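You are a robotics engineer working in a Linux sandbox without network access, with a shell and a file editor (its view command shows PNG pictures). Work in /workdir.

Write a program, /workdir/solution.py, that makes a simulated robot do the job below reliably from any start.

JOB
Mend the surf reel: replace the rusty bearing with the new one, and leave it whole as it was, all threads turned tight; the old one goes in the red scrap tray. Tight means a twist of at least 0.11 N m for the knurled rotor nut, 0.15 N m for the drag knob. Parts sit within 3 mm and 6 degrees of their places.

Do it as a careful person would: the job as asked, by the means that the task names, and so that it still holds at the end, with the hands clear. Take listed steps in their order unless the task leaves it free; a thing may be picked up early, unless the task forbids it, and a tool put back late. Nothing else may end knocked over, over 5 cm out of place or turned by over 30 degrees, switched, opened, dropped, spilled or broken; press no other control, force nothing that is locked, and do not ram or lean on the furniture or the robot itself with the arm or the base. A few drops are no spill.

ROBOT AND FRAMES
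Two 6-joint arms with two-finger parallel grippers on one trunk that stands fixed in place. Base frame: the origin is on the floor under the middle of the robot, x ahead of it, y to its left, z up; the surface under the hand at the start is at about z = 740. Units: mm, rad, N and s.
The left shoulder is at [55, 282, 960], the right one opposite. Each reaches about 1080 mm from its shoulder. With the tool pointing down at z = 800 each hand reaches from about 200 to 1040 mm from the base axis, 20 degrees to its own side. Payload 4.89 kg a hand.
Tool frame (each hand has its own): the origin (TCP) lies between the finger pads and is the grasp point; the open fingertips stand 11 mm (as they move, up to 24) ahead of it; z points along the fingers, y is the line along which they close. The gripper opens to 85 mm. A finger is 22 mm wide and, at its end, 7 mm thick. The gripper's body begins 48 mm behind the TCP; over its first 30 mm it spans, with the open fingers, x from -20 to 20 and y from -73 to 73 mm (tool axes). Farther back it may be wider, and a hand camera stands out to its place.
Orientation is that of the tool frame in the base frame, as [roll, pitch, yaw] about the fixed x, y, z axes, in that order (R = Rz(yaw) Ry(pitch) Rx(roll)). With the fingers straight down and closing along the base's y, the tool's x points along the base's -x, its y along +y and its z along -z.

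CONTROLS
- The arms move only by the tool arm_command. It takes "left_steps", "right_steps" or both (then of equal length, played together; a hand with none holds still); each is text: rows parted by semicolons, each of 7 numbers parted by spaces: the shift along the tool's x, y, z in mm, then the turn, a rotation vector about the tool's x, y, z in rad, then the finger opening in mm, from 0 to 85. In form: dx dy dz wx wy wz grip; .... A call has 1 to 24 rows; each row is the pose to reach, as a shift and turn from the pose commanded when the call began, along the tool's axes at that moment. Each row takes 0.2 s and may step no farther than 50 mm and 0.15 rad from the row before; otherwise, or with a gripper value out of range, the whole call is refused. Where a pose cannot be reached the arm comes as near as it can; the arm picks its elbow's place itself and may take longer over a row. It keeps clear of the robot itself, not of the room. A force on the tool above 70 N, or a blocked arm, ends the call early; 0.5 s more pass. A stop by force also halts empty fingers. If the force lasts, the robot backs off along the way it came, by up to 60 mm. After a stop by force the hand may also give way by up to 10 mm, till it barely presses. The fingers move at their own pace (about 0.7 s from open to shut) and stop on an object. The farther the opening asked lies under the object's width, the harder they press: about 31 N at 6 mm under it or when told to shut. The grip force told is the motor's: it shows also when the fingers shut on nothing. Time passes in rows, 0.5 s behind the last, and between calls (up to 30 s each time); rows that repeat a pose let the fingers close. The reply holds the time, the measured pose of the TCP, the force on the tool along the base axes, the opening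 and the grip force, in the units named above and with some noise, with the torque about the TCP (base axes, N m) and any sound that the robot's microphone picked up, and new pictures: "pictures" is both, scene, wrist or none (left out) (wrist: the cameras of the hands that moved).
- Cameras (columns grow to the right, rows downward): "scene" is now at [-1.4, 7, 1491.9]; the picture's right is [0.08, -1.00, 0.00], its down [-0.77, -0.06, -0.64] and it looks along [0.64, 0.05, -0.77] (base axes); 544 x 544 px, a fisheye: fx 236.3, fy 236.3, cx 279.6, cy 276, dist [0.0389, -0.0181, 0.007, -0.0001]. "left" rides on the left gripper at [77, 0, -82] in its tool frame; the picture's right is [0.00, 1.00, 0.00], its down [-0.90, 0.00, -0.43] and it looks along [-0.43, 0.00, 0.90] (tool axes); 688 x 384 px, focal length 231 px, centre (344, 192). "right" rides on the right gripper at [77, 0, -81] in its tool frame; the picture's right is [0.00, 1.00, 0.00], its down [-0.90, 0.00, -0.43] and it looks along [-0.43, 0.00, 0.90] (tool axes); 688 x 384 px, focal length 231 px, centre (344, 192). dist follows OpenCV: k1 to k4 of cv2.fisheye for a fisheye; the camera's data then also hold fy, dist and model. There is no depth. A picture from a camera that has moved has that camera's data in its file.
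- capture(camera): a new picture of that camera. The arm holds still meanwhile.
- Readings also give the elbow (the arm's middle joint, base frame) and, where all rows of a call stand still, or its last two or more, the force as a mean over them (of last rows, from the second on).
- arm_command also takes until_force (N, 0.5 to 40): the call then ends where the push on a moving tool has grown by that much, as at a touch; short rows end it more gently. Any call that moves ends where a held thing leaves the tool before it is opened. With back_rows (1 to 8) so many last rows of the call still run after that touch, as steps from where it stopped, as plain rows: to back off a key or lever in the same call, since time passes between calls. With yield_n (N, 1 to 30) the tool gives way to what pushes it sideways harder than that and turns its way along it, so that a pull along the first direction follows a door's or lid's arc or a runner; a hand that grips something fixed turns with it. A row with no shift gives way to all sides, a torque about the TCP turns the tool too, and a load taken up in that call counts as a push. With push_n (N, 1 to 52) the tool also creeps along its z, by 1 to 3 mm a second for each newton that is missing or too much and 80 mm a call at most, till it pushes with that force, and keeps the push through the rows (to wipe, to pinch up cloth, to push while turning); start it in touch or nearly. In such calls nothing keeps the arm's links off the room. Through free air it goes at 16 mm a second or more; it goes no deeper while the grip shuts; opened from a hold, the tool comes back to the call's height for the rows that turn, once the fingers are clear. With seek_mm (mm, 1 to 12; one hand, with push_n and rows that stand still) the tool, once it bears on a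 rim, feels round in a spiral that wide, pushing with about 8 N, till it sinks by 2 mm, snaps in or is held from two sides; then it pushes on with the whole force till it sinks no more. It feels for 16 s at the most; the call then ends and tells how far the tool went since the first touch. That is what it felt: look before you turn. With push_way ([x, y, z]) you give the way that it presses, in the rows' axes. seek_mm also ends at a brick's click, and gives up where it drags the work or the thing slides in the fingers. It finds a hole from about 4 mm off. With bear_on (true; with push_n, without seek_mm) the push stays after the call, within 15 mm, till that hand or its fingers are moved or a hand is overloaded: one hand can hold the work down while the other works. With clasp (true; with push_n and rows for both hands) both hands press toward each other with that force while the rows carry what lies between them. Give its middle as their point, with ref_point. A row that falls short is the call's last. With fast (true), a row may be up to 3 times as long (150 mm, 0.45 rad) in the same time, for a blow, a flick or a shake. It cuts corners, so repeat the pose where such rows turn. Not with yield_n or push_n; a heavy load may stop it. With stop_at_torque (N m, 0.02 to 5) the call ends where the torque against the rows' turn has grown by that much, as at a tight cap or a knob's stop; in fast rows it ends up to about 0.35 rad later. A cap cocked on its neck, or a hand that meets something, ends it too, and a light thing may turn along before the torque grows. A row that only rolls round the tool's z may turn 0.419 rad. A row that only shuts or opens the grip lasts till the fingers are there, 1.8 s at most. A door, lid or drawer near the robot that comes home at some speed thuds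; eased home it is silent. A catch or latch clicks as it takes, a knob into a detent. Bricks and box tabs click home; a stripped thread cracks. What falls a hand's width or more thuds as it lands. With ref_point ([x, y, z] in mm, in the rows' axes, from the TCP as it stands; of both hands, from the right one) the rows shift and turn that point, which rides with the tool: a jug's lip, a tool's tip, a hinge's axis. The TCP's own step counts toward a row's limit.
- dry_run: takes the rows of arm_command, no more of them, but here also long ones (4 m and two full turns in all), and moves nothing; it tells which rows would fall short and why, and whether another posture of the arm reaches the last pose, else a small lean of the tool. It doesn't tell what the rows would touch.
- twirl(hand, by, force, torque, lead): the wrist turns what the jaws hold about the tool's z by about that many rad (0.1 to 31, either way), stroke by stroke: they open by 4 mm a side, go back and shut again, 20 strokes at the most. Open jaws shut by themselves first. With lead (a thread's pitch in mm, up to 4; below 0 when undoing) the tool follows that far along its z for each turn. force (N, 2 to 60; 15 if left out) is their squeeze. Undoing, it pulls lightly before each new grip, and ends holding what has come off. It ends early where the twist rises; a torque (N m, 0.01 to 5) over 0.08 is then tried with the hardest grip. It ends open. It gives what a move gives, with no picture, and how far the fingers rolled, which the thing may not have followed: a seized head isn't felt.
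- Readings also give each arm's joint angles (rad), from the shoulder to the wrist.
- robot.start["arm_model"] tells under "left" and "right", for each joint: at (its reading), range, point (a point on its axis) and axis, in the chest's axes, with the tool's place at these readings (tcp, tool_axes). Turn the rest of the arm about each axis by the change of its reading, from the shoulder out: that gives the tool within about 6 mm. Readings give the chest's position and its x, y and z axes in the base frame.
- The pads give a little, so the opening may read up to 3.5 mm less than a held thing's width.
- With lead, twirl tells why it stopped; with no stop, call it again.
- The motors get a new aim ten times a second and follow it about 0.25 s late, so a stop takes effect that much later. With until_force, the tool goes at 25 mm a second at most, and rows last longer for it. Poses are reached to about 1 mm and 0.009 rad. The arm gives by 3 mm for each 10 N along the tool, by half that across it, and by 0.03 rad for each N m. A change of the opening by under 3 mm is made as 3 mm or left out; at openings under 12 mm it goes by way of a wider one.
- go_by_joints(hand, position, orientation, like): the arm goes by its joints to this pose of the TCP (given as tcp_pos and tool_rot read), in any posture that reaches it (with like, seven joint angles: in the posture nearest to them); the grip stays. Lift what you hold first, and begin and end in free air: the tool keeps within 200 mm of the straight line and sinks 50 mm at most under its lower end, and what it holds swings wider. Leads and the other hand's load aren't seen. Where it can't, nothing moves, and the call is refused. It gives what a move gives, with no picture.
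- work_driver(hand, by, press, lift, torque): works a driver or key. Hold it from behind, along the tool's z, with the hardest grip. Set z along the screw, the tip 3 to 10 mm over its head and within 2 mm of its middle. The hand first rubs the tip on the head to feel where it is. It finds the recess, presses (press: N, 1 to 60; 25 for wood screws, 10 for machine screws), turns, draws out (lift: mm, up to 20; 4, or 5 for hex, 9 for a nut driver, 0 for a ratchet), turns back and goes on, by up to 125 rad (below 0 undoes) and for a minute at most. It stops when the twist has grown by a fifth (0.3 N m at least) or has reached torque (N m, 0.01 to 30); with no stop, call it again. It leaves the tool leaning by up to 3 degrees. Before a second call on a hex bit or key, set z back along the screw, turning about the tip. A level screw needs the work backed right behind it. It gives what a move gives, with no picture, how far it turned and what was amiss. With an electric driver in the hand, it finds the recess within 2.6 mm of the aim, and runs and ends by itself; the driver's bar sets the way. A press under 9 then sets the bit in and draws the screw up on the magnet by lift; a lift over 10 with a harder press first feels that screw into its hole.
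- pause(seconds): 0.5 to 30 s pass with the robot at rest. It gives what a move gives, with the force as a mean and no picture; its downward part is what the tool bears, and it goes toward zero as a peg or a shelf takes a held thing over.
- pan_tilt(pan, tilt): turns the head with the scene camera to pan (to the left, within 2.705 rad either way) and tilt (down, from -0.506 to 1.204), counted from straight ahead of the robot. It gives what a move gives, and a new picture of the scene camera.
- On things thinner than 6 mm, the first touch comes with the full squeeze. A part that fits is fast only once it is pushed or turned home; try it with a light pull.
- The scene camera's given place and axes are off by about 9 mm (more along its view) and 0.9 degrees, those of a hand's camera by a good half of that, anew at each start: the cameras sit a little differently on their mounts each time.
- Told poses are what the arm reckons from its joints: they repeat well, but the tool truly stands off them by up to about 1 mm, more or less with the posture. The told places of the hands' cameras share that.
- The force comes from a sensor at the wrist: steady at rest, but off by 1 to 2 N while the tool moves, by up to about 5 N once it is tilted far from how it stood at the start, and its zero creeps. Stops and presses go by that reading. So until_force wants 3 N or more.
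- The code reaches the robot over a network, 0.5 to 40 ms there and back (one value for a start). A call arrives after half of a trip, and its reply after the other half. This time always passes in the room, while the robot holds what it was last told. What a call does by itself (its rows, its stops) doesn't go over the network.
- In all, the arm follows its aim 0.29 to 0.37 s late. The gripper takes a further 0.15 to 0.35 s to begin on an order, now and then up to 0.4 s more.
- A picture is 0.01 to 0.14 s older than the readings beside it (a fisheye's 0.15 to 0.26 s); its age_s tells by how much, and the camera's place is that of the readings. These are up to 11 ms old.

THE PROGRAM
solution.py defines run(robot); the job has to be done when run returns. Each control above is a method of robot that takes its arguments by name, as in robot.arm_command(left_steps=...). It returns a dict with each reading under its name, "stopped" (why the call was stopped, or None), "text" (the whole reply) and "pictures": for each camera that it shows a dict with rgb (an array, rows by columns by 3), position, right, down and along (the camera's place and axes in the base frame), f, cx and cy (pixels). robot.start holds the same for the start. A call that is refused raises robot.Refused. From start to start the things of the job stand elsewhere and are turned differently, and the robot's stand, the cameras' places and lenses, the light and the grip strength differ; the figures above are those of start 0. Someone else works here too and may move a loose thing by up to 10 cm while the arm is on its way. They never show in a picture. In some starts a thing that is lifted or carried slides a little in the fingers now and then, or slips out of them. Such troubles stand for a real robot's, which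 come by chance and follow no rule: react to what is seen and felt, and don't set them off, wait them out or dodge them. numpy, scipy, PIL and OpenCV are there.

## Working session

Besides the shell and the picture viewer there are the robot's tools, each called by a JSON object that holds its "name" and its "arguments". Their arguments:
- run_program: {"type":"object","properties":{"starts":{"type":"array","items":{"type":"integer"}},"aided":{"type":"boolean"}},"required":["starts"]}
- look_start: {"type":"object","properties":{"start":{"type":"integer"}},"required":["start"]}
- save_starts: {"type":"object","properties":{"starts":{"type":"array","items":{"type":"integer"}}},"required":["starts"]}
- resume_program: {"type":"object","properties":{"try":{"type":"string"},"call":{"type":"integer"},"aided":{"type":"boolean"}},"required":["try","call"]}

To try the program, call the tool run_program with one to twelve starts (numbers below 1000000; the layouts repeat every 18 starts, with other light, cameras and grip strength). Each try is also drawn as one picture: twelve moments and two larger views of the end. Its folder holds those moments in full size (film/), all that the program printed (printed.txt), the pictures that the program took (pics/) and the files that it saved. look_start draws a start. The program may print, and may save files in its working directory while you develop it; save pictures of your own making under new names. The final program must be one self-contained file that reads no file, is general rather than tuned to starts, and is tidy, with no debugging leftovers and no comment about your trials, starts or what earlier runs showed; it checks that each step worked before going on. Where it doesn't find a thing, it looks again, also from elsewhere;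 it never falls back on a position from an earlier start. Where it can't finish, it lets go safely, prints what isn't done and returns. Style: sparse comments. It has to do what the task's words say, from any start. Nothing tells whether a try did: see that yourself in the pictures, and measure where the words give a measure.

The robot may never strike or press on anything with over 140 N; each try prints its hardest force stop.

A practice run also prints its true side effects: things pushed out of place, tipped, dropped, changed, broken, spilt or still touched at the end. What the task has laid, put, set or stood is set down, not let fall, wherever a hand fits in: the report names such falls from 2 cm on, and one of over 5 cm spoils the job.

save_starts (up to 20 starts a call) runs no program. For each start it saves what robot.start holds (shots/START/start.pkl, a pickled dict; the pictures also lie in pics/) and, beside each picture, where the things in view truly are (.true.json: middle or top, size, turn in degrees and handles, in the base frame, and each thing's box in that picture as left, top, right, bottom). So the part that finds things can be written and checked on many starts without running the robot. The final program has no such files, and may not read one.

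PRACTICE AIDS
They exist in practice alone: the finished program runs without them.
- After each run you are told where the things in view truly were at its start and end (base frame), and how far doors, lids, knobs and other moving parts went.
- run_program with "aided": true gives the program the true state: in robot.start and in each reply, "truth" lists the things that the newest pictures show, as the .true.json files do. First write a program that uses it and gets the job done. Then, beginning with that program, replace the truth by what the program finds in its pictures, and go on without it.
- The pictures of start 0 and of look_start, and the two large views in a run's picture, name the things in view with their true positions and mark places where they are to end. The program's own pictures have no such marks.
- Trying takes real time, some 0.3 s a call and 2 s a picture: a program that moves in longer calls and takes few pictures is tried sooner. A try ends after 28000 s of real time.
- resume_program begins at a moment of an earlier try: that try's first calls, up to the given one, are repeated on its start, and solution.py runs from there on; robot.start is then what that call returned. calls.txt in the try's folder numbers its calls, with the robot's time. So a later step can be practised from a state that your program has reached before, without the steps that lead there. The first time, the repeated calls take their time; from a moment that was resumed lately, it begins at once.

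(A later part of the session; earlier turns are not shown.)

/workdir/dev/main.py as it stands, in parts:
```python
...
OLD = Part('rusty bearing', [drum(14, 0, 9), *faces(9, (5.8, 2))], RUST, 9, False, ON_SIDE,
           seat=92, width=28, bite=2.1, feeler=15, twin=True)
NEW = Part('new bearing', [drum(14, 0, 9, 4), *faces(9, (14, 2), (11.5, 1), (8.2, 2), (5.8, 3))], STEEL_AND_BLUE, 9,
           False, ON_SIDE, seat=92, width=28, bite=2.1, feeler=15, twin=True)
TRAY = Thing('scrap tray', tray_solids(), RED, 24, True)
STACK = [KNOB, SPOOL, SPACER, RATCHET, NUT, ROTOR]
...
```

```bash
cd /workdir && sed -n 830,1240p dev/main.py
```

```text
        arm, cloud, goal = self.arm, self.bench.cloud(), self.above(pose)
        widths = [arm.width] if opening is None else [arm.width, opening]
        for shares in ((0, 1), (0, 0.5), (0.5, 1)):
            for z in np.arange(max(arm.pose[2], goal[2]), OVERVIEW + 60, 20):
                corners = [*(at_height(arm.pose + (goal - arm.pose) * share, z) for share in shares), goal]
                if all(map(clear, [arm.pose, *corners], corners)):
                    if arm.reaches([*corners, pose]):
                        return corners
                    break
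        return None

    def travel(self, pose, opening=None):
        arm, corners = self.arm, self.route(pose, opening)
        for corner in corners or ():
            if corner is corners[-1] and opening not in (None, arm.grip):
                arm.set_grip(opening)
            if np.abs((corner - arm.pose) * [1, 1, 1, 100, 100]).max() > 0.5:
                arm.go(corner)
        return bool(corners)

    def approach(self, options, cloud):
        """Goes to above the first pose that has room and is in reach; returns its option (pose, opening, ...) or None."""
        cramped = []
        for option in options:
            pose, opening = option[:2]
            entry = self.above(pose)
            way = line(entry, pose, 12) + [entry + [0, 0, up, 0, 0] for up in range(0, 100, 12)]
            room = self.arm.clearance(way, opening or min(OPEN, self.arm.width + 13), cloud)
            if room <= 7:
                cramped.append((room, option))
            elif self.travel(pose, opening):
                return option
        for room, option in sorted(cramped, key=lambda entry: -entry[0]):
            if room > 1 and self.travel(*option[:2]):
                return option
        return None

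    def over_shaft(self, opening=None, yaw=0.0):
        if not self.travel(np.array([0, 0, SHAFT, yaw, 0.0]), opening):
            raise Trouble('the hand cannot get over the shaft')

    # Finding

    def view(self):
        return View(self.arm.shoot(), self.arm.origin, self.mount)

    def survey(self):
        Arm(self.robot, 'left').go([400, 450, 460, 0, 0])
        for xy in np.array([[600, -100], [600, 100], [600, -300], [500, -100], [700, -200]]):
            with suppress(*self.failures):
                views = self.find_reel(xy - self.arm.origin[:2])
                break
        else:
            raise Trouble('the reel was not found')
        self.bench.chart(views)
        for thing in (TRAY, NEW):
            if not any(self.bench.spot([view], thing, least=0.3) for view in views):
                self.locate(thing)

    def find_reel(self, xy):
        """Puts the origin under the shaft, starting with a look from over xy; returns the wide views."""
        arm = self.arm
        arm.go([*xy, OVERVIEW, 0, 0])
        shots = [arm.shoot()]
        axis, score = spool_centre(View(shots[0], arm.origin, self.mount), xy, [200, 300])
        if score < 0.3:
            raise Trouble('the reel is not in sight')
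        arm.shift_origin([*axis, 0])
        for pose in np.array(LOOKOUTS[:2] + CLOSE_UPS):
            if arm.reaches([pose]):
                arm.go(pose)
                shots.append(arm.shoot())
        self.centre_on_spool(shots)
        top = KNOB.seat + KNOB.height + tip(0)
        arm.go([0, 0, top + 20, 0, 0])
        arm.set_grip(0.0)
        touched, z = arm.creep(top - 8), arm.place[2]
        arm.go([0, 0, top + 20, 0, 0])
        if not touched:
            raise Trouble('the drag knob is not where the pictures put it')
        arm.shift_origin([0, 0, z - top])
        return self.centre_on_spool(shots)[:3]

    def centre_on_spool(self, shots):
        axis, self.mount = calibrate([View(shot, self.arm.origin, self.mount) for shot in shots])
        self.arm.shift_origin([*axis, 0])
        return [View(shot, self.arm.origin, self.mount) for shot in shots]

    def close_ups(self, thing, middle, count):
        """Pictures of a spot from near by, each from another side; fewer if there is no room for the hand."""
        def sight(pose):
            return pose[:3] + facing(*pose[3:]) @ CAMERA - middle

        def cost(pose):
            ray = sight(pose)
            along = np.clip(over @ ray / (ray @ ray), 0, 1)
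            blocked = max(0, 22 - np.linalg.norm(over - along[:, None] * ray, axis=1).min())
            alike = sum(max(0, ray @ other / np.linalg.norm(ray) / np.linalg.norm(other) - 0.7) for other in rays)
            return round(blocked / 5 + 15 * alike)

        cloud, views, rays = self.bench.cloud(thing), [], []
        over = cloud[cloud[:, 2] > middle[2] + thing.height / 2 + 3] - middle
        poses = [np.r_[middle - facing(yaw, lean)[:, 2] * (away + thing.top / 2), yaw, lean]
                 for away, lean in ((100, 0), (150, 0), (120, 0.45), (170, 0.45), (220, 0)) for yaw in YAWS]
        while len(views) < count and (found := self.approach([(pose, OPEN) for pose in sorted(poses, key=cost)], cloud)):
            views.append(self.view())
            rays.append(sight(found[0]))
        return views

    def look_at(self, thing):
        """Measures a loose thing from close by, following it if it has moved, and tells whether it is there."""
        bench = self.bench
        for _ in range(4):
            middle, wary = thing.middle(bench.poses[thing]), thing in self.fallen
            views = self.close_ups(thing, middle, 3 if wary else 1)
            if not views or not bench.spot(views, thing, aside=0 if bench.on_table(middle[:2], 40) else 350):
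                return False
            if not wary and bench.poses[thing][0][2, 2] < 0.95:
                self.fallen.add(thing)
            elif np.linalg.norm(thing.middle(bench.poses[thing]) - middle) < 15:
                return True
        return False

    def locate(self, thing):
        bench = self.bench
        if self.on_reel(thing) or thing in bench.poses and self.look_at(thing):
            return
        for aside, pose in product((0, 350), np.array(LOOKOUTS)):
            bench.poses.pop(thing, None)
            if self.travel(pose, OPEN):
                view = self.view()
                bench.review(view)
                if bench.spot([view], thing, aside=aside) and self.look_at(thing):
                    return
        bench.poses.pop(thing, None)
        raise Trouble(f'the {thing.name} is nowhere in sight')

    def search_reel(self, part):
        """Looks whether the part lies askew on top of the reel, and else feels for it on the shaft."""
        bench, middle, self.perched = self.bench, None, None
        bench.put_on_shaft(part, SHAFT)
        if part.seat > ROTOR.seat + ROTOR.height:
            views = self.close_ups(part, np.array([0, 0, part.seat + part.height]), 3)
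            middle = bench.spot_on_reel(views, part) if len(views) == 3 else None
        if middle is None or np.linalg.norm(middle[:2]) < max(5, 0.3 * part.radius):
            self.feel(part)
        else:
            self.perched, bench.poses[part] = part, (turned(), middle - [0, 0, part.height / 2])

    def feel(self, part):
        """Finds with the fingertips how high the part sits on the shaft, and tells whether it is seated."""
        arm, bench, reach = self.arm, self.bench, part.height + tip(part.feeler)
        self.over_shaft(part.feeler)
        found = arm.creep(part.seat + reach - 5)
        foot = arm.place[2] - reach
        del bench.poses[part]
        if found and foot > part.seat - 2.5:
            bench.put_on_shaft(part, foot)
        self.rise()
        return found and abs(foot - part.seat) < 1.5

    # Handling on the table

    def pick(self, part):
        arm, bench, pose = self.arm, self.bench, self.bench.poses[part]
        yaws, doubt = YAWS, EXACT if pose[0][2, 2] > 0.95 else ROUGH
        if part is self.perched:
            yaws, doubt = sorted(YAWS, key=lambda yaw: abs(np.sin(yaw - heading(pose[1])))), VAGUE
        options = [(hand, min(OPEN, width + spare), width)
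                   for spare in (13, 8) for hand, width in grasps(part, pose, yaws)]
        cloud = bench.cloud(part)
        found = self.approach(options, cloud[cloud[:, 2] > part.heights(pose).min() + 4.5])
        if not found or arm.creep_to(found[0], force=7) and arm.place[2] > found[0][2] + doubt - 1.5:
            raise Trouble('the fingers did not get round it')
        arm.seize(part, pose, found[2], doubt)
        self.perched = None
        del bench.poses[part]
        self.rise()

    def bring(self, places):
        """Carries the load to above the first of these places that will do; returns the pose that stands it there."""
        arm, part = self.arm, self.arm.load
        ups = [arm.grasp[0][:, 2] * sign for sign in (1, -1)[:1 + part.twin]]
        lean = min((np.arctan2(-up[0], -up[2]) for up in ups), key=lambda lean: abs(lean - np.mean(LEANS)))
        lean = np.clip(lean, *LEANS) if abs(ups[0][1]) < 0.7 else 0
        hands = [np.array([0, 0, 0, yaw, lean]) for yaw in YAWS]
        if part is ROTOR:
            hands.sort(key=lambda hand: abs(heading(arm.carried(hand)[0][:, 0])))
        # What cannot be stood up at once is laid with its top toward the robot, where the hand has room.
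        if abs(arm.carried(hands[0])[0][2, 2]) < 0.6:
            hands.sort(key=lambda hand: round(arm.carried(hand)[0][0, 2], 1))
        shifts = [np.r_[part.middle(arm.carried(hand))[:2], arm.lowest(hand), 0, 0] for hand in hands]
        found = self.approach([(hand - shift + [*xy, self.bench.floor(xy), 0, 0], None)
                               for xy in places for hand, shift in zip(hands, shifts)], self.bench.cloud())
        if not found:
            raise Trouble('there is no room to set it down')
        return found[0]

    def set_down(self, pose):
        arm, bench, part = self.arm, self.bench, self.arm.load
        xy, yaw = part.middle(arm.carried(pose))[:2], heading(arm.carried(pose)[0][:, 0])
        way = facing(*pose[3:])[:, 2]
        arm.creep_to(pose - [*way / way[2] * (arm.doubt + 3), 0, 0])
        if arm.place[2] > pose[2] + arm.doubt + 1.5:
            self.barred.append(xy)
            arm.doubt += 6
            raise Trouble('something lay in the way')
        arm.let_go()
        bench.poses[part] = part.resting(np.r_[xy, yaw, 0, 0], bench.floor(xy))
        self.rise()

    def park(self):
        self.set_down(self.bring(self.bench.free_places(self.arm.load, self.barred)))

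    def fetch(self, part):
        """Takes a loose part up, setting it down in between till it is held square."""
        for _ in range(5):
            self.pick(part)
            square = np.diag(facing() @ self.arm.grasp[0]) > 0.99
            if self.arm.doubt == EXACT and square[2] and (square[0] or part is not ROTOR):
                return
            self.park()
            self.locate(part)
        raise Trouble('it does not stand upright')

    # Handling on the shaft

    def grip_on_shaft(self, part, lean=0.0):
        arm, pose = self.arm, self.bench.poses[part]
        hand = upright_grasp(part, pose[1], 0.0, lean)
        if not self.travel(hand, part.spread) or arm.creep(hand[2], force=7):
            raise Trouble('the fingers did not get round it')
        arm.seize(part, pose, part.width)

    def regrip(self, part, wrist, foot):
        """Lets go, turns the wrist and grips again; returns the push and twist that were read in between."""
        arm = self.arm
        arm.release(part.spread)
        arm.play([np.array([0, 0, foot + part.hold, arm.pose[3], 0])])
        arm.roll_to(wrist)
        idle = arm.push, arm.twist
        arm.seize(part, (turned(), np.array([0, 0, foot])), part.width)
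        return idle

    def unscrew(self, part):
        arm, foot = self.arm, self.bench.poses[part][1][2]
        for _ in range(14):
            # The last strokes are short, so that the hand comes away facing as it will set the part down.
            turn = STROKE * (2 if foot < part.seat + THREAD - 1 else 1)
            idle, _ = self.regrip(part, STROKE, foot)
            if arm.spin([(-1.2, 0), *ramp(-turn, -1.2), *[(-3, -turn)] * 3]):
                raise Trouble('it would not turn')
            if arm.push - idle > -2.5 and not arm.creep(arm.pose[2] + 8, force=6):
                return
            foot = min(foot + turn / 2 / np.pi, part.seat + THREAD)
        raise Trouble('it did not come loose')

    def screw(self, part, foot):
        arm = self.arm
        left = (foot - part.seat) * 2 * np.pi
        for _ in range(16):
            step, before = 0.41 if left > 12 else 0.14, arm.wrist
            stop = arm.spin(ramp(min(STROKE - arm.wrist, 23 * step), 1.0, step), stop_at_torque=0.08)
            left -= arm.wrist - before
            seated = stop and left < 8
            _, idle = self.regrip(part, -0.5 if seated else -STROKE, part.seat + max(0, left / 2 / np.pi - 0.3))
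            if seated and self.tighten(part, idle):
                return
        raise Trouble('it did not get tight')

    def tighten(self, part, idle):
        twists = []
        for _ in range(14):
            self.arm.spin([(0, 0.08)] * 2)
            twists.append(self.arm.twist - idle)
            if len(twists) >= 4 and np.mean(twists[-2:]) >= part.torque:
                return True
        return False

    def wring_off(self, part):
        """Works a tight bearing up off its seat, twisting it to and fro."""
        swing = 0.135 * np.array([1, 2, 3, 4, 3, 2, 1, 0, -1, -2, -3, -4, -3, -2, -1, 0])
        for foot in np.arange(self.bench.poses[part][1][2], COLLAR + 8, len(swing) / 3):
            poses = [upright_grasp(part, np.array([0, 0, foot + k / 3]), yaw, SLANT) for k, yaw in enumerate(swing, 1)]
            if self.arm.play(poses):
                raise Trouble('it would not come off')

    def pull(self, part):
        self.grip_on_shaft(part, SLANT if part is OLD else 0.0)
        if part is OLD:
            self.wring_off(part)
        elif part.torque:
            self.unscrew(part)
        del self.bench.poses[part]
        self.rise()

    def slide_on(self, part):
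        """Lowers the held part over the shaft, feeling for the way at each ledge; returns where its foot rests."""
        def foot():
            return arm.place[2] - part.hold

        arm = self.arm
        rest = PINION - 8 if part is NEW else part.seat + THREAD * bool(part.torque)
        for _ in range(6):
            arm.creep(rest + part.hold - 4)
            if foot() < rest + 1.5:
                return rest
            if part is not NEW or foot() > COLLAR - 4:
                if SETTLED in arm.spin([(0, 0)] * 2, push_n=10, seek_mm=3) and foot() < rest + 3.5:
                    return rest
            if part is NEW and foot() < COLLAR - 1:
                arm.spin([(0, 0.3 * k) for k in (*range(1, 4), *range(4, -4, -1), *range(-4, 1))], push_n=14)
                if foot() < PINION - 4:
                    return foot()
        raise Trouble('it did not go onto the shaft')

    def press_home(self, part, foot):
        arm, reach = self.arm, part.height + tip(part.feeler)
        self.over_shaft(part.feeler)
        arm.creep(foot + reach - 8)
        for force in (45, 52):
            if arm.place[2] > part.seat + reach + 1:
                arm.spin([(0, 0)] * 14, push_n=force)
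        self.rise()

    # The steps

    def take_off(self, part):
        self.locate(part)
        if self.on_reel(part):
            (self.pick if part is self.perched else self.pull)(part)
            self.park()

    def scrap(self, part):
        arm, bench = self.arm, self.bench
        self.locate(TRAY)
        self.locate(part)
        if bench.on_shaft(part):
            self.pull(part)
        else:
            self.pick(part)
        for _ in range(3):
            turn, place = bench.poses[TRAY]
            pose = self.bring([place[:2] + turn[:2, 0] * along for along in (0, 22, -22)])
            if not bench.spot([self.view()], TRAY):
                raise Trouble('the tray is gone')
            if np.linalg.norm(bench.poses[TRAY][1] - place) < 15:
                bench.poses[TRAY] = turn, place
                break
        self.set_down(pose)
        self.locate(part)
        if not bench.in_tray(part.middle(bench.poses[part])[:2]):
            raise Trouble('it is not in the tray')

    def put_on(self, part):
        arm, bench = self.arm, self.bench
        self.locate(part)
        foot = bench.poses[part][1][2]
        if not bench.on_shaft(part):
            self.fetch(part)
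            own = heading(arm.carried(np.zeros(5))[0][:, 0])
            self.over_shaft(yaw=wrap(2 * (KNOB_START - own)) / 2 if part is KNOB else 0.0)
            foot = SHAFT
        elif part is not NEW or foot > PINION - 4:
            self.grip_on_shaft(part)
        if arm.load:
            if foot > part.seat + THREAD - 0.5 or not part.torque:
                foot = self.slide_on(part)
            if part.torque:
                self.screw(part, foot)
            arm.release(part.spread)
            bench.put_on_shaft(part, foot)
            self.rise()
        if part is NEW:
            self.press_home(part, foot)
        if not self.feel(part):
            raise Trouble('it is not seated')

    def withdraw(self):
        arm = self.arm
        for _ in range(3):
            with suppress(*self.failures):
                if arm.load:
                    self.recover(arm.load)
                arm.let_go()
                return arm.go(at_height(arm.pose, max(arm.pose[2], 300)), step=20)


def run(robot):
    job = Job(robot)
    plan = [*((job.take_off, part) for part in STACK), (job.scrap, OLD),
            *((job.put_on, part) for part in (NEW, *reversed(STACK)))]
    try:
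        job.survey()
        while plan:
            job.persist(*plan[0])
            del plan[0]
        print('The reel is mended.')
    except job.failures as trouble:
        print(f'Stopped, {trouble}. Not done:',
              ', '.join(f'{step.__name__.replace("_", " ")} the {part.name}' for step, part in plan))
    job.withdraw()
```

```bash
cd /workdir && cat dev/tail.py dev/drops.py dev/perch.py dev/build.sh dev/show.sh dev/ed.py; cat dev/brief.py; ls runs | tail -40; nproc; df -h . | tail -1
```

```text
# ======================= development wrapper
import pickle as _pk, traceback as _tb, builtins as _bi
np.set_printoptions(suppress=True, precision=2, linewidth=220)
_log = open('log.txt', 'w')
_TRUTH = {}
_NAMES = {KNOB: 'drag knob', SPOOL: 'reel spool', SPACER: 'spool spacer', RATCHET: 'click ratchet', NUT: 'knurled rotor nut', ROTOR: 'rotor', OLD: 'rusty bearing', NEW: 'new bearing', TRAY: 'scrap tray'}
_S = dict(depth=0, calls=0, job=None, shots=0, spots=[])
def L(*a):
    _bi.print('  ' * _S['depth'], *a, sep=' ', file=_log, flush=True)
def print(*a):
    L('!!!', *a); _bi.print(*a)
def _short(s):
    s = s or ''
    for k, v in ((TOUCHED, 'TOUCH'), ('torque grew', 'TORQ'), ('sank and bears', 'SANK'), (LOST, 'LOST')):
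        if k in s: return v
    return s[:160]
def _true(part):
    t = _TRUTH.get(_NAMES.get(part)); o = _S['job'].arm.origin
    if not t: return ''
    return 'TRUE %s yaw %s tilt %s foot %s' % (np.array((t.get('centre') or t.get('top'))[:2]) - o[:2], t.get('yaw'), t.get('tilt'), np.array(t.get('foot_top_z', [0, 0])) - 740)
class _Robot:
    def __init__(self, robot):
        self.r, self.start, self.Refused = robot, robot.start, robot.Refused
    def __getattr__(self, name):
        def call(**kw):
            try:
                r = getattr(self.r, name)(**kw)
            except self.Refused as e:
                L('REFUSED', name, kw, e); raise
            _S['calls'] += 1
            _TRUTH.update({t['name']: t for t in r.get('truth', [])})
            if name == 'capture': _S['shots'] += 1
            if name == 'dry_run' and 'every row is in reach' not in r['text']: L('dry', r['text'][:150].replace('\n', ' '))
            if name == 'arm_command' and 'right_steps' in kw:
                o = _S['job'].arm.origin; rows = kw['right_steps'].split(';')
                L('#%d t%.0f n%d g%.0f' % (_S['calls'], r['t'], len(rows), float(rows[-1].split()[-1])), {k: v for k, v in kw.items() if k != 'right_steps'} or '', np.array(r['right_tcp_pos']) - o, 'j%.2f' % r['right_joint angles'][6], 'F', r.get('right_mean force', r['right_ft_force']), 'T%.2f' % r['right_torque'][2], 'w', r['right_gripper_width'], _short(r['stopped']), r.get('heard') or '')
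            return r
        return call
def _trace(cls, name, truth=False):
    f = getattr(cls, name)
    def g(self, *a, **k):
        L('>', name, *[x.name for x in a if isinstance(x, Thing)]); _S['depth'] += 1
        try:
            r = f(self, *a, **k)
            if r is not None and name != 'centre_on_spool': L('=', r)
            if truth and a: (t := _true(a[0])) and L(t)
            return r
        finally:
            _S['depth'] -= 1
    g.__name__ = name
    setattr(cls, name, g)
for _n in 'recover search_reel look_at feel pick unscrew screw wring_off slide_on press_home take_off scrap put_on'.split(): _trace(Job, _n, True)
for _n in 'bring set_down withdraw survey'.split(): _trace(Job, _n)
_spot = Bench.spot
def _keep(self, views, thing, k):
    job = _S['job']
    _S['spots'].append(([v.index for v in views], thing.name, job.arm.origin.copy(), job.mount.copy(), {t.name: p for t, p in self.poses.items()}, [v.hand for v in views], k, _TRUTH.get(_NAMES[thing])))
    _pk.dump((_S['spots'], [s.corners for s in self.fixed], self.plain, self.bounds), open('spots.pkl', 'wb'))
def _spot2(self, views, thing, **k):
    _keep(self, views, thing, k)
    r = _spot(self, views, thing, **k)
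    L('spot', len(_S['spots']) - 1, 'pic', [v.index for v in views], thing.name, r, *['(%s yaw %.0f tilt %.0f m%.2f s%.2f)' % (thing.middle(p)[:2], np.degrees(heading(p[0][:, 0 if p[0][2, 2] > .95 else 2])), np.degrees(np.arccos(np.clip(p[0][2, 2], -1, 1))), m, sh) for p, m, sh in self.fits if m > 0.05], _true(thing))
    return r
_onreel = Bench.spot_on_reel
def _onreel2(self, views, thing):
    _keep(self, views, thing, 'reel')
    r = _onreel(self, views, thing)
    L('spot', len(_S['spots']) - 1, 'reel pic', [v.index for v in views], thing.name, r, _true(thing))
    return r
Bench.spot_on_reel = _onreel2
Bench.spot = _spot2
_shoot = Arm.shoot
def _shoot2(self):
    s = _shoot(self); s['index'] = _S['shots']; return s
Arm.shoot = _shoot2
_vinit = View.__init__
def _vinit2(self, shot, *a):
    _vinit(self, shot, *a); self.index = shot['index']
View.__init__ = _vinit2
_jinit = Job.__init__
def _jinit2(self, robot):
    _jinit(self, robot); _S['job'] = self
Job.__init__ = _jinit2
_centre = Job.centre_on_spool
def _centre2(self, shots):
    r = _centre(self, shots); L('origin', self.arm.origin, 'mount', self.mount * [1, 1, 1, 57, 57, 57], _true(KNOB)); return r
Job.centre_on_spool = _centre2
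_run = run
def run(robot):
    try:
        _run(_Robot(robot))
    except Exception:
        L(_tb.format_exc()); _bi.print(_tb.format_exc()[-600:])

# ======================= drop practice
_D = dict(part=None, at=None, left=0, n=0, way=0.0)
_plain = _Robot.__getattr__
def _getattr(self, name):
    call = _plain(self, name)
    if name != 'arm_command': return call
    def command(**kw):
        arm = _S['job'].arm
        if 'right_steps' not in kw or arm.load is None or arm.load is not _D['part'] or not _D['left'] or 'push_n' in kw: return call(**kw)
        rows = np.array([[float(v) for v in r.split()] for r in kw['right_steps'].split(';')])
        at = arm.pose[:3] + rows[:, :3] @ arm.aim.T
        foot = at[:, 2] + arm.lowest(arm.pose) - arm.pose[2]
        r = np.linalg.norm(at[:, :2], axis=1)
        free = np.where(r < 8, foot > _D['clear'], foot > 25)
        steps = np.linalg.norm(np.diff(np.r_[[arm.pose[:3]], at], axis=0), axis=1)
        way = _D['way'] + np.cumsum(free * (steps * np.where(r < 45, 2.0, 1.0) + 3))
        if way[-1] < _D['at']:
            _D['way'] = way[-1]; return call(**kw)
        k = int(np.argmax(way >= _D['at']))
        rows = np.r_[rows, rows[-1:], rows[-1:]][:k + 2]
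        rows[k:, 6] = min(85, arm.width + 9)
        call(**{**arm.steps(rows[:24]), **{a: b for a, b in kw.items() if a != 'right_steps'}})
        call(**arm.steps([[0] * 6 + [min(85, arm.width + 9)]]))
        reply = call(**arm.steps([[0] * 6 + [arm.grip]] * 2))
        _D['left'] -= 1; _D['n'] += 1; _D['way'] = 0; _D['at'] = _D['rng'].uniform(0, 400) if _D['left'] else 0
        self.pause(seconds=2)
        _TRUTH.pop(_NAMES[arm.load], None)
        self.capture(camera='scene'); self.capture(camera='right')
        L('!!! DROP %d call %d at %s foot %.0f ->' % (_D['n'], _S['calls'], at[k, :2].round(), foot[k]), _true(arm.load))
        return {**reply, 'stopped': LOST}
    return command
_Robot.__getattr__ = _getattr
def _drill(robot):
    job = Job(robot); job.survey()
    rng = _D['rng'] = np.random.default_rng(int(abs(robot.start['right_tcp_pos'][0] * 10 + robot.start['left_tcp_pos'][1] * 1000)))
    order = [*STACK, OLD]
    part = _CHOICE[rng.integers(len(_CHOICE))]
    _bi.print('DRILL', part.name)
    try:
        for other in order[:order.index(part)] if part is not NEW else STACK:
            job.persist(job.take_off, other)
        if part is NEW: job.persist(job.scrap, OLD)
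        _D.update(part=part, clear={KNOB: 168, SPOOL: 143, ROTOR: 146}.get(part, 168))
        steps = [job.take_off, job.put_on] * 3 if part not in (OLD, NEW) else [job.scrap] if part is OLD else [job.put_on]
        for step in steps:
            _D.update(left=3 if part in (OLD, NEW) else 1 + (step == job.put_on), way=0, at=rng.uniform(0, 400))
            job.persist(step, part)
        _bi.print('DRILL done, drops:', _D['n'])
    except job.failures as trouble:
        _bi.print('DRILL failed', trouble, 'after drops:', _D['n'])
    _D['left'] = 0
    job.withdraw()
_run = _drill
_CHOICE = KNOB, SPOOL, SPACER, RATCHET, NUT, ROTOR, OLD, NEW
def print(*a):
    L('!!!', *a)

def _drill(robot):
    job = Job(robot); job.survey(); arm = job.arm
    rng = np.random.default_rng(int(abs(robot.start['right_tcp_pos'][0] * 10 + robot.start['left_tcp_pos'][1] * 1000)) + 1)
    try:
        for part in STACK[:5]:
            job.persist(job.take_off, part)
            for _ in range(3 if part in (KNOB, SPOOL) else 1):
                def place(part):
                    job.locate(part)
                    job.fetch(part); job.over_shaft()
                    if part in (KNOB, SPOOL):
                        a, r = rng.uniform(-np.pi, np.pi), rng.uniform(3, 14)
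                        arm.go(arm.pose + [r * np.cos(a), r * np.sin(a), 0, 0, 0])
                        if part is SPOOL: arm.creep(150 + part.hold)
                    else:
                        arm.go(arm.pose + [-23.5 if part is not SPACER else -23, rng.uniform(-4, 4), 0, 0, 0]); arm.creep(110 + part.hold)
                    arm.let_go(); robot.pause(seconds=1.5); robot.capture(camera='scene'); robot.capture(camera='right')
                    L('!!! PLACED', part.name, _true(part))
                job.persist(place, part)
                first = [True]
                def again(part):
                    if first and first.pop(): raise Trouble('placed')
                    job.take_off(part)
                job.persist(again, part)
        _bi.print('DRILL done')
    except job.failures as trouble:
        _bi.print('DRILL failed', trouble)
    job.withdraw()
_run = _drill
def print(*a):
    L('!!!', *a)
#!/bin/sh
cd /workdir && cat dev/main.py dev/tail.py $1 > solution.py && python -m pyflakes dev/main.py 2>/dev/null; python -c "import ast;ast.parse(open('/workdir/solution.py').read())"
#!/bin/sh
# show.sh run pattern lines : condensed log after the first line that matches
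awk -v p="$2" -v n="${3:-30}" 'f==0 && $0 ~ p {f=1} f==1 && n>0 { if ($0 ~ /spot/ && $0 !~ ONLY) next; if ($0 ~ /dry/) {d++; next}; if (d) {print "   dry x" d; d=0}; gsub(/ +/," "); gsub(/.until_force.: /,"uf"); print substr($0,1,170); n--}' ONLY="${4:-.}" /workdir/runs/$1/log.txt
P='/workdir/dev/main.py'
s=open(P).read()
def rep(a,b):
    global s
    assert s.count(a)==1,(s.count(a),a)
    s=s.replace(a,b)
def between(a,b,new):
    global s
    i=s.index(a); j=s.index(b,i)
    s=s[:i]+new+s[j:]
def save(): open(P,'w').write(s)
import sys,re
# brief.py run [maxlines] : events only; spots of the part last named
for run in sys.argv[1:]:
    print('==',run); part=''; last=None; out=[]
    for l in open(f'/workdir/runs/{run}/log.txt'):
        l=re.sub(r'\s+',' ',l).strip().replace('[ ','[').replace(' ]',']')
        l=re.sub(r'(\d)\.\d*(?=[ \]])',r'\1',l) if not l.startswith('spot') else re.sub(r'(?<![ms\d])(\d+)\.\d*',r'\1',l)
        m=re.match(r'> (?:take_off|put_on|scrap|recover|look_at) (.*)',l)
        if m: part=m[1]
        if l.startswith('!!!'): l=l[4:]
        elif l.startswith('spot') and re.search(r'\d, \d',l): l='  '+re.sub(r'^spot (\d+) (reel )?pic \[.*?\] '+part,r'\1 \2',l)
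        else: continue
        if l[:40]!=last: out.append(l[:135])
        last=l[:40]
    print('\n'.join(out[:int(__import__('os').environ.get('N',40))]))
022_start3
022_start7
023_start3
024_start3
025_start3
026_start3
027_start3
028_start3
029_start0
030_start101
030_start102
030_start103
030_start104
030_start105
030_start106
030_start107
030_start108
030_start109
030_start110
030_start111
030_start112
031_start103
032_start0
032_start1
032_start10
032_start11
032_start2
032_start3
032_start4
032_start5
032_start6
032_start7
032_start8
032_start9
033_start0
033_start10
033_start14
033_start3
033_start4
033_start7
2
/dev/vda        252G  3.1G   79G   4% /
```

```bash
cd /workdir && N=45 python dev/brief.py 033_start4 033_start10 033_start7; cat dev/t_spot3.py
```

```text
== 033_start4
PLACED drag knob TRUE [7 -11] yaw 17 tilt 28 foot [158 200]
drag knob: placed
  3 reel  [3 -9 178] TRUE [7 -11] yaw 17 tilt 28 foot [158 200]
  4  True ([58 -154] yaw 9 tilt 0 m0.53 s1.00) TRUE [59 -154] yaw 98 tilt 0 foot [0 25]
PLACED drag knob TRUE [15 -7] yaw 77 tilt 24 foot [158 198]
drag knob: placed
  5 reel  [13 -5 176] TRUE [15 -7] yaw 77 tilt 24 foot [158 198]
  6  True ([55 -151] yaw 6 tilt 0 m0.51 s1.00) TRUE [55 -151] yaw 97 tilt 0 foot [0 25]
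PLACED drag knob TRUE [-713 -279] yaw 59 tilt 84 foot [-746 -702]
drag knob: placed
  7 reel  None TRUE [-713 -279] yaw 59 tilt 84 foot [-746 -702]
drag knob: the drag knob is nowhere in sight
  52 reel  None TRUE [-713 -279] yaw 59 tilt 84 foot [-746 -702]
drag knob: the drag knob is nowhere in sight
  97 reel  None TRUE [-713 -279] yaw 59 tilt 84 foot [-746 -702]
drag knob: the drag knob is nowhere in sight
  142 reel  None TRUE [-713 -279] yaw 59 tilt 84 foot [-746 -702]
drag knob: the drag knob is nowhere in sight
  187 reel  None TRUE [-713 -279] yaw 59 tilt 84 foot [-746 -702]
drag knob: the drag knob is nowhere in sight
  232 reel  None TRUE [-713 -279] yaw 59 tilt 84 foot [-746 -702]
drag knob: the drag knob is nowhere in sight
== 033_start10
PLACED drag knob TRUE [8 10] yaw 21 tilt 33 foot [158 202]
drag knob: placed
  3 reel  [5 7 176] TRUE [8 10] yaw 21 tilt 33 foot [158 202]
  4  True ([30 -121] yaw 61 tilt 0 m0.48 s1.00) TRUE [31 -119] yaw -28 tilt 0 foot [0 25]
PLACED drag knob TRUE [-0 16] yaw -17 tilt 26 foot [158 199]
drag knob: placed
  5 reel  [-1 13 176] TRUE [-0 16] yaw -17 tilt 26 foot [158 199]
  6  True ([32 -118] yaw -19 tilt 0 m0.47 s1.00) TRUE [32 -116] yaw 69 tilt 0 foot [0 25]
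PLACED drag knob TRUE [-552 508] yaw -35 tilt 0 foot [-740 -715]
drag knob: placed
  7 reel  None TRUE [-552 508] yaw -35 tilt 0 foot [-740 -715]
drag knob: the drag knob is nowhere in sight
  52 reel  None TRUE [-552 508] yaw -35 tilt 0 foot [-740 -715]
drag knob: the drag knob is nowhere in sight
  97 reel  None TRUE [-552 508] yaw -35 tilt 0 foot [-740 -715]
drag knob: the drag knob is nowhere in sight
  142 reel  None TRUE [-552 508] yaw -35 tilt 0 foot [-740 -715]
drag knob: the drag knob is nowhere in sight
  187 reel  None TRUE [-552 508] yaw -35 tilt 0 foot [-740 -715]
drag knob: the drag knob is nowhere in sight
  232 reel  None TRUE [-552 508] yaw -35 tilt 0 foot [-740 -715]
drag knob: the drag knob is nowhere in sight
== 033_start7
PLACED drag knob TRUE [-12 -10] yaw 14 tilt 25 foot [158 199]
drag knob: placed
  3 reel  [-9 -9 176] TRUE [-12 -10] yaw 14 tilt 25 foot [158 199]
drag knob: it slipped out of the fingers
  4 reel  None TRUE [53 -228] yaw -159 tilt 0 foot [0 25]
  10  True ([55 -228] yaw 113 tilt 0 m0.57 s1.00) TRUE [53 -228] yaw -159 tilt 0 foot [0 25]
  11  True ([55 -228] yaw 111 tilt 0 m0.58 s1.00) TRUE [53 -228] yaw -159 tilt 0 foot [0 25]
PLACED drag knob TRUE [-15 -3] yaw -149 tilt 27 foot [158 200]
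drag knob: placed
  12 reel  [-11 -3 174] TRUE [-15 -3] yaw -149 tilt 27 foot [158 200]
  13  True ([27 -119] yaw 107 tilt 0 m0.45 s1.00) TRUE [25 -119] yaw -164 tilt 0 foot [0 25]
PLACED drag knob TRUE [23 18] yaw 126 tilt 94 foot [154 197]
drag knob: placed
  14 reel  [23 21 178] TRUE [22 19] yaw 124 tilt 96 foot [153 197]
PLACED spool TRUE [-14 5] yaw -117 tilt 51 foot [113 191]
spool: placed
  16 reel  [-15 5 148] TRUE [-14 5] yaw -117 tilt 51 foot [113 191]
spool: it slipped out of the fingers
  17 reel  [-15 3 148] TRUE [-15 4] yaw -116 tilt 51 foot [113 190]
  18  True ([-104 -174] yaw 7 tilt 180 m0.58 s1.00) TRUE [-105 -174] yaw -134 tilt 180 foot [0 44]
  19  True ([-102 -174] yaw 4 tilt 180 m0.55 s1.00) TRUE [-105 -174] yaw -134 tilt 180 foot [0 44]
  20  True ([-18 -206] yaw 129 tilt 90 m0.46 s1.00) TRUE [-21 -204] yaw 38 tilt 91 foot [-11 67]
  21  True ([-18 -205] yaw 131 tilt 90 m0.46 s1.00) TRUE [-21 -204] yaw 38 tilt 91 foot [-11 67]
  22  True ([-18 -197] yaw 0 tilt 0 m0.51 s0.99) TRUE [-21 -197] yaw 84 tilt 0 foot [0 44]
PLACED spool TRUE [-14 4] yaw 68 tilt 51 foot [115 188]
spool: placed
  23 reel  [-13 3 146] TRUE [-14 4] yaw 68 tilt 51 foot [115 188]
  24  True ([-112 -197] yaw 10 tilt 180 m0.58 s1.00) TRUE [-114 -198] yaw 112 tilt 180 foot [0 44]
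  25  True ([-111 -198] yaw 13 tilt 180 m0.55 s1.00) TRUE [-114 -198] yaw 112 tilt 180 foot [0 44]
  26  True ([-12 -197] yaw 127 tilt 90 m0.45 s0.99) TRUE [-15 -197] yaw -143 tilt 91 foot [-8 64]
  27  True ([-12 -197] yaw 127 tilt 90 m0.46 s1.00) TRUE [-15 -197] yaw -143 tilt 91 foot [-8 64]
  28  True ([-30 -194] yaw 0 tilt 0 m0.50 s1.00) TRUE [-32 -194] yaw -157 tilt 0 foot [0 44]
spool: it slipped out of the fingers
  29 reel  None TRUE [58 -175] yaw 10 tilt 180 foot [0 44]
  37  True ([61 -176] yaw 42 tilt 180 m0.54 s0.95) TRUE [58 -175] yaw 10 tilt 180 foot [0 44]
  38  True ([-23 -199] yaw 131 tilt 90 m0.47 s1.00) TRUE [-26 -199] yaw -140 tilt 91 foot [-12 69]
  39  True ([-23 -199] yaw 131 tilt 90 m0.47 s1.00) TRUE [-26 -199] yaw -140 tilt 91 foot [-12 69]
  40  True ([-30 -178] yaw 0 tilt 0 m0.50 s1.00) TRUE [-32 -177] yaw -97 tilt 0 foot [0 44]
PLACED spool TRUE [3 -5] yaw -103 tilt 39 foot [121 206]
spool: placed
  41 reel  [7 -5 158] TRUE [3 -5] yaw -103 tilt 39 foot [121 206]
PLACED spacer TRUE [-24 1] yaw -64 tilt 0 foot [114 120]
spacer: placed
  43 reel  [-21 3 120] TRUE [-24 1] yaw -64 tilt 0 foot [114 120]
spacer: the fingers did not close on it
import pickle,numpy as np,collections
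np.set_printoptions(suppress=True,precision=2,linewidth=200)
O=pickle.load(open('/tmp/spot0.pkl','rb'))+pickle.load(open('/tmp/spot1.pkl','rb'))
G=collections.defaultdict(list); F=collections.defaultdict(list)
for o in O:
    k=(o[3],o[2].split()[0])
    if o[4] is None: print('MISS',o[:4])
    elif np.linalg.norm(o[4][:2])<15:
        G[k].append(np.r_[o[4][:2],o[5],o[6] if o[3] in('rotor',) else (o[6]+90)%180-90 if o[3] in('drag knob','scrap tray') else 0,o[7],o[8],o[9]])
        if o[5]>5 and o[8]>.4: print('TILT',o[:4],o[5],'%.2f %.2f'%(o[7],o[8]))
    elif o[8]>0.4: F[o[3]].append((round(o[7],2),round(o[8],2),o[0][5:],o[1],o[10].round().tolist()))
for k in sorted(G):
    a=np.array(G[k]); a=a[a[:,5]>0.4]
    print(k,len(a),'err',a[:,:2].mean(0),a[:,:2].std(0),'yaw %.1f'%np.abs(a[:,3]).max(),'match',np.sort(a[:,4])[:3],'%.2f'%np.median(a[:,4]),'vis %.2f'%a[:,5].min(),'t %.1f'%a[:,6].mean())
for k in F: print('FALSE',k,sorted(F[k])[::-1][:4])
```

```bash
cd /workdir && sh dev/show.sh 033_start7 'PLACED spacer' 50 spacer; grep -n '!!!' runs/033_start7/log.txt | tail -12; grep -n '!!!' runs/033_start3/log.txt | tail -12 | cut -c1-150
```

```text
 !!! PLACED spacer TRUE [-24.11 1.94] yaw -64.0 tilt 0 foot [114. 120.]
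 !!! spacer: placed
 > recover spacer
 #792 t1224 n7 g30 [-23.51 1.64 206.12] j0.33 F [-0.2, -0.5, -0.1] T-0.03 w 30.1 
 > search_reel spacer
 #794 t1226 n3 g30 [-23.61 1.44 245.32] j0.34 F [-0.7, -1.0, 1.3] T-0.04 w 30.1 
 #795 t1227 n2 g30 [ -0.51 -0.06 244.92] j0.33 F [0.1, -1.6, 0.1] T-0.03 w 30.1 
 #796 t1229 n2 g85 [ -0.01 -0.06 244.62] j0.33 F [-0.19, -1.15, 0.91] T-0.03 w 85.1 
 #799 t1230 n2 g85 [ 0.29 -0.06 252.92] j0.33 F [0.7, -1.2, 0.7] T-0.04 w 85.1 
 #800 t1232 n11 g85 [-19.01 49.44 252.22] j1.80 F [-0.3, -1.9, 1.4] T0.04 w 85.1 
 #803 t1237 n20 g85 [-19.51 -50.16 252.82] j-1.08 F [0.9, -0.5, 0.9] T0.04 w 85.1 
 spot 43 reel pic [108, 109, 110] spacer [-21. 3. 120.] TRUE [-24.11 1.94] yaw -64.0 tilt 0 foot [114. 120.]
 TRUE [-24.11 1.94] yaw -64.0 tilt 0 foot [114. 120.]
 TRUE [-24.11 1.94] yaw -64.0 tilt 0 foot [114. 120.]
 > take_off spacer
 > pick spacer
 #806 t1243 n14 g85 [-21.01 3.24 253.32] j0.64 F [0.0, -1.2, 0.7] T-0.04 w 85.1 
 #807 t1245 n2 g32 [-21.11 3.24 253.22] j0.64 F [-0.13, -1.15, 0.66] T-0.04 w 31.7 
 #808 t1246 n3 g32 [-21.01 3.44 206.32] j0.64 F [0.4, -1.3, 1.4] T-0.02 w 31.7 
 #809 t1251 n20 g32 {uf7} [-21.11 3.34 142.32] j0.64 F [-0.2, -1.2, 2.1] T-0.03 w 31.7 
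 #810 t1252 n2 g0 [-23.21 5.64 144.12] j0.64 F [-4.18, 2.85, 4.47] T0.02 w 0.0 
 !!! spacer: the fingers did not close on it
 > recover spacer
 #811 t1254 n7 g0 [-23.01 3.34 167.82] j0.64 F [-0.5, -1.4, -0.1] T-0.03 w 0.0 LOST 
 #812 t1255 n5 g0 [-20.71 3.04 206.72] j0.64 F [0.2, -0.9, 0.1] T-0.03 w 0.0 
 > search_reel spacer
 #814 t1256 n3 g0 [-21.01 3.24 244.62] j0.64 F [-0.8, -0.5, 1.3] T-0.04 w 0.0 
 #815 t1258 n4 g0 [ -0.31 -0.26 245.12] j0.32 F [-0.9, -1.1, 0.9] T-0.04 w 0.0 
 #816 t1260 n2 g85 [ -0.31 -0.26 245.12] j0.32 F [-1.07, -0.89, 1.07] T-0.03 w 85.1 
 #819 t1261 n2 g85 [ 0.09 -0.36 252.72] j0.32 F [0.0, -0.8, 1.1] T-0.04 w 85.1 
 #820 t1264 n11 g85 [-19.51 49.94 252.62] j1.80 F [-0.3, -1.3, 1.1] T0.03 w 85.1 
 #823 t1269 n20 g85 [-19.41 -49.96 252.52] j-1.08 F [0.3, -0.5, 2.5] T0.02 w 85.1 
 spot 44 reel pic [111, 112, 113] spacer [-21. 9. 120.] TRUE [-24.11 7.94] yaw -65.0 tilt 0 foot [114. 120.]
 TRUE [-24.11 7.94] yaw -65.0 tilt 0 foot [114. 120.]
 TRUE [-24.11 7.94] yaw -65.0 tilt 0 foot [114. 120.]
 > take_off spacer
 > pick spacer
 #826 t1275 n16 g85 [-21.01 9.14 252.52] j0.95 F [-0.4, -1.6, 1.0] T-0.02 w 85.1 
 #827 t1277 n2 g27 [-20.91 9.14 252.62] j0.95 F [-0.56, -1.48, 1.1] T-0.03 w 27.5 
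 #828 t1278 n3 g27 [-20.71 9.14 206.62] j0.95 F [-0.2, -0.9, 1.7] T-0.02 w 27.5 
 #829 t1282 n19 g27 {uf7} [-20.51 8.74 142.62] j0.95 F [-0.3, -1.2, 1.4] T-0.02 w 27.5 
 #830 t1284 n2 g0 [-21.51 11.04 144.02] j0.95 F [-1.97, 3.25, 3.48] T0.01 w 0.0 
 !!! spacer: the fingers did not close on it
 > recover spacer
 #831 t1286 n7 g0 [-22.31 9.54 168.92] j0.95 F [-0.8, -0.2, 1.1] T-0.02 w 0.0 LOST 
 #832 t1287 n5 g0 [-20.91 8.84 206.62] j0.95 F [-0.8, -0.5, 1.8] T-0.04 w 0.0 
 > search_reel spacer
 #834 t1288 n3 g0 [-20.61 8.74 245.32] j0.95 F [-0.2, -1.4, 0.6] T-0.04 w 0.0 
 #835 t1290 n6 g0 [ -0.01 -0.16 244.42] j0.33 F [-0.8, -0.6, 1.3] T-0.03 w 0.0 
 #836 t1292 n2 g85 [ -0.01 -0.16 244.52] j0.33 F [-0.96, -0.81, 1.12] T-0.02 w 84.8 
472: !!! spool: placed
598: !!! spool: it slipped out of the fingers
723: !!! PLACED spool TRUE [ 3.89 -5.06] yaw -103.0 tilt 39 foot [121. 206.]
724: !!! spool: placed
790: !!! PLACED spacer TRUE [-24.11   1.94] yaw -64.0 tilt 0 foot [114. 120.]
791: !!! spacer: placed
811: !!! spacer: the fingers did not close on it
832: !!! spacer: the fingers did not close on it
848: !!! spacer: the fingers did not get round it
862: !!! spacer: the fingers did not get round it
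876: !!! spacer: the fingers did not get round it
890: !!! spacer: the fingers did not get round it
563: !!! spool: placed
589: !!! spool: it slipped out of the fingers
669: !!! PLACED spacer TRUE [-23.09  -0.2 ] yaw -23.0 tilt 0 foot [114. 120.]
670: !!! spacer: placed
737: !!! PLACED click ratchet TRUE [-24.09  -0.2 ] yaw -22.0 tilt 0 foot [114. 120.]
738: !!! click ratchet: placed
759: !!! click ratchet: it slipped out of the fingers
780: !!! click ratchet: the fingers did not close on it
802: !!! click ratchet: it slipped out of the fingers
823: !!! click ratchet: it slipped out of the fingers
842: !!! click ratchet: the fingers did not close on it
863: !!! click ratchet: the fingers did not close on it
```

```bash
cd /workdir && N=30 python dev/brief.py 033_start14; cat > dev/replay.py <<'E'
import sys,pickle,json,glob,numpy as np,cv2
sys.path.insert(0,'/workdir/dev')
from main import *
from PIL import Image
np.set_printoptions(suppress=True,precision=2,linewidth=200)
TH={t.name:t for t in (*STACK,OLD,NEW,TRAY)}
_c={}
def load(run):
    if run not in _c: _c[run]=pickle.load(open(f'/workdir/runs/{run}/spots.pkl','rb'))
    return _c[run]
def picfile(run,i):
    return sorted(glob.glob(f'/workdir/runs/{run}/pics/*.png'))
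E
ls runs/033_start14/pics | head -12; ls runs/033_start14/pics | wc -l; cat dev/t_spot2.py; cat runs/033_start14/pics/005*.json | head -c 600
```

```text
== 033_start14
PLACED drag knob TRUE [-96 -109] yaw 133 tilt 133 foot [-9 31]
drag knob: placed
  3 reel  None TRUE [-96 -109] yaw 133 tilt 133 foot [-9 31]
  9  True ([-92 -107] yaw 50 tilt 0 m0.46 s1.00) TRUE [-96 -109] yaw 133 tilt 133 foot [-9 31]
  10  True ([-92 -108] yaw 49 tilt 0 m0.45 s1.00) TRUE [-96 -109] yaw 133 tilt 133 foot [-9 31]
drag knob: the fingers did not close on it
  14  True ([-92 -107] yaw 54 tilt 0 m0.46 s1.00) TRUE [-96 -108] yaw 133 tilt 133 foot [-9 31]
drag knob: the fingers did not close on it
  18  True ([-92 -106] yaw 50 tilt 0 m0.44 s1.00) TRUE [-96 -107] yaw 133 tilt 133 foot [-9 31]
PLACED drag knob TRUE [-83 -302] yaw -138 tilt 84 foot [-6 38]
drag knob: placed
  19 reel  None TRUE [-83 -302] yaw -138 tilt 84 foot [-6 38]
  25  True ([-77 -305] yaw 99 tilt 0 m0.32 s1.00) TRUE [-83 -302] yaw -138 tilt 84 foot [-6 38]
  26  True ([-77 -304] yaw 99 tilt 0 m0.32 s1.00) TRUE [-83 -302] yaw -138 tilt 84 foot [-6 38]
drag knob: the fingers did not close on it
  30  True ([-77 -307] yaw 97 tilt 0 m0.32 s1.00) TRUE [-83 -304] yaw -139 tilt 84 foot [-6 38]
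drag knob: the fingers did not close on it
  34  True ([-77 -308] yaw 95 tilt 0 m0.31 s1.00) TRUE [-83 -306] yaw -140 tilt 84 foot [-6 38]
drag knob: the fingers did not close on it
  38  True ([-78 -311] yaw 99 tilt 0 m0.33 s1.00) TRUE [-83 -308] yaw -141 tilt 84 foot [-6 38]
drag knob: the fingers did not close on it
  42  True ([-78 -313] yaw 84 tilt 0 m0.31 s1.00) TRUE [-83 -310] yaw -143 tilt 84 foot [-6 38]
drag knob: the fingers did not close on it
  46  True ([-78 -315] yaw 86 tilt 0 m0.31 s1.00) TRUE [-84 -312] yaw -145 tilt 84 foot [-6 38]
drag knob: the fingers did not close on it
  50  True ([-85 -317] yaw 87 tilt 93 m0.33 s1.00) TRUE [-87 -316] yaw -179 tilt 84 foot [-6 38]
  51  True ([31 -118] yaw 137 tilt 0 m0.40 s1.00) TRUE [29 -118] yaw -136 tilt 0 foot [0 25]
PLACED drag knob TRUE [5 16] yaw -144 tilt 22 foot [159 197]
drag knob: placed
  52 reel  [5 15 172] TRUE [5 16] yaw -144 tilt 22 foot [159 197]
000_left.json
000_left.png
000_right.json
000_right.png
000_scene.json
000_scene.png
004_right.json
004_right.png
007_right.json
007_right.png
011_right.json
011_right.png
316
from t_spot import *
import sys
runs=[r for r in sorted(D) if r[5:8]=='016' or r in('runs/019_start3','runs/019_start11','runs/020_start16','runs/020_start20','runs/020_start7')][int(sys.argv[1])::2]
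out=[]
for r in runs:
    L,fs,b,view,truth=setup(r)
    print(r,b.fixed[-1].corners.min(0)[:2],b.fixed[-1].corners.max(0)[1],flush=True)
    for i,l in enumerate(L):
        tag=l[0]
        if tag=='over': ths=[NEW,TRAY]+([KNOB,SPOOL,SPACER,RATCHET,NUT,ROTOR,OLD] if i==2 else [])
        elif tag.startswith('near '): ths=[NAMES[tag[5:]]]
        elif tag=='bare': ths=[KNOB,SPOOL,SPACER,RATCHET,NUT,ROTOR,NEW,TRAY,OLD]
        elif tag in('tray after','end'): ths=[OLD,TRAY]
        else: continue
        v=view(i)
        for th in ths:
            truth(i); T=b.poses.get(th)
            if T is not None and T[1][2]>50: T=None
            if th not in b.poses or T is None:
                # keep it on the shaft as a fixed thing, so that it stays masked
                extra=[Solid(s.corners@b.poses[th][0].T+b.poses[th][1]) for s in th.solids] if th in b.poses else []
            else: extra=[]
            keep=b.fixed; b.fixed=keep+extra
            t0=time.time(); b.spot(v,th); b.fixed=keep
            for pose,m,vis in b.fits:
                e=pose[1]-T[1] if T is not None else np.full(3,999.)
                dy=np.degrees(wrap(heading(pose[0][:,0])-heading(T[0][:,0]))) if T is not None else 0
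                out.append((r,i,tag,th.name,e,np.degrees(np.arccos(pose[0][2,2])),dy,m,vis,time.time()-t0,pose[1]))
            if T is not None and not any(np.linalg.norm(p[1][:2]-T[1][:2])<15 for p,_,_ in b.fits): out.append((r,i,tag,th.name,None))
pickle.dump(out,open('/tmp/spot%s.pkl'%sys.argv[1],'wb'))cat: 'runs/033_start14/pics/005*.json': No such file or directory
```

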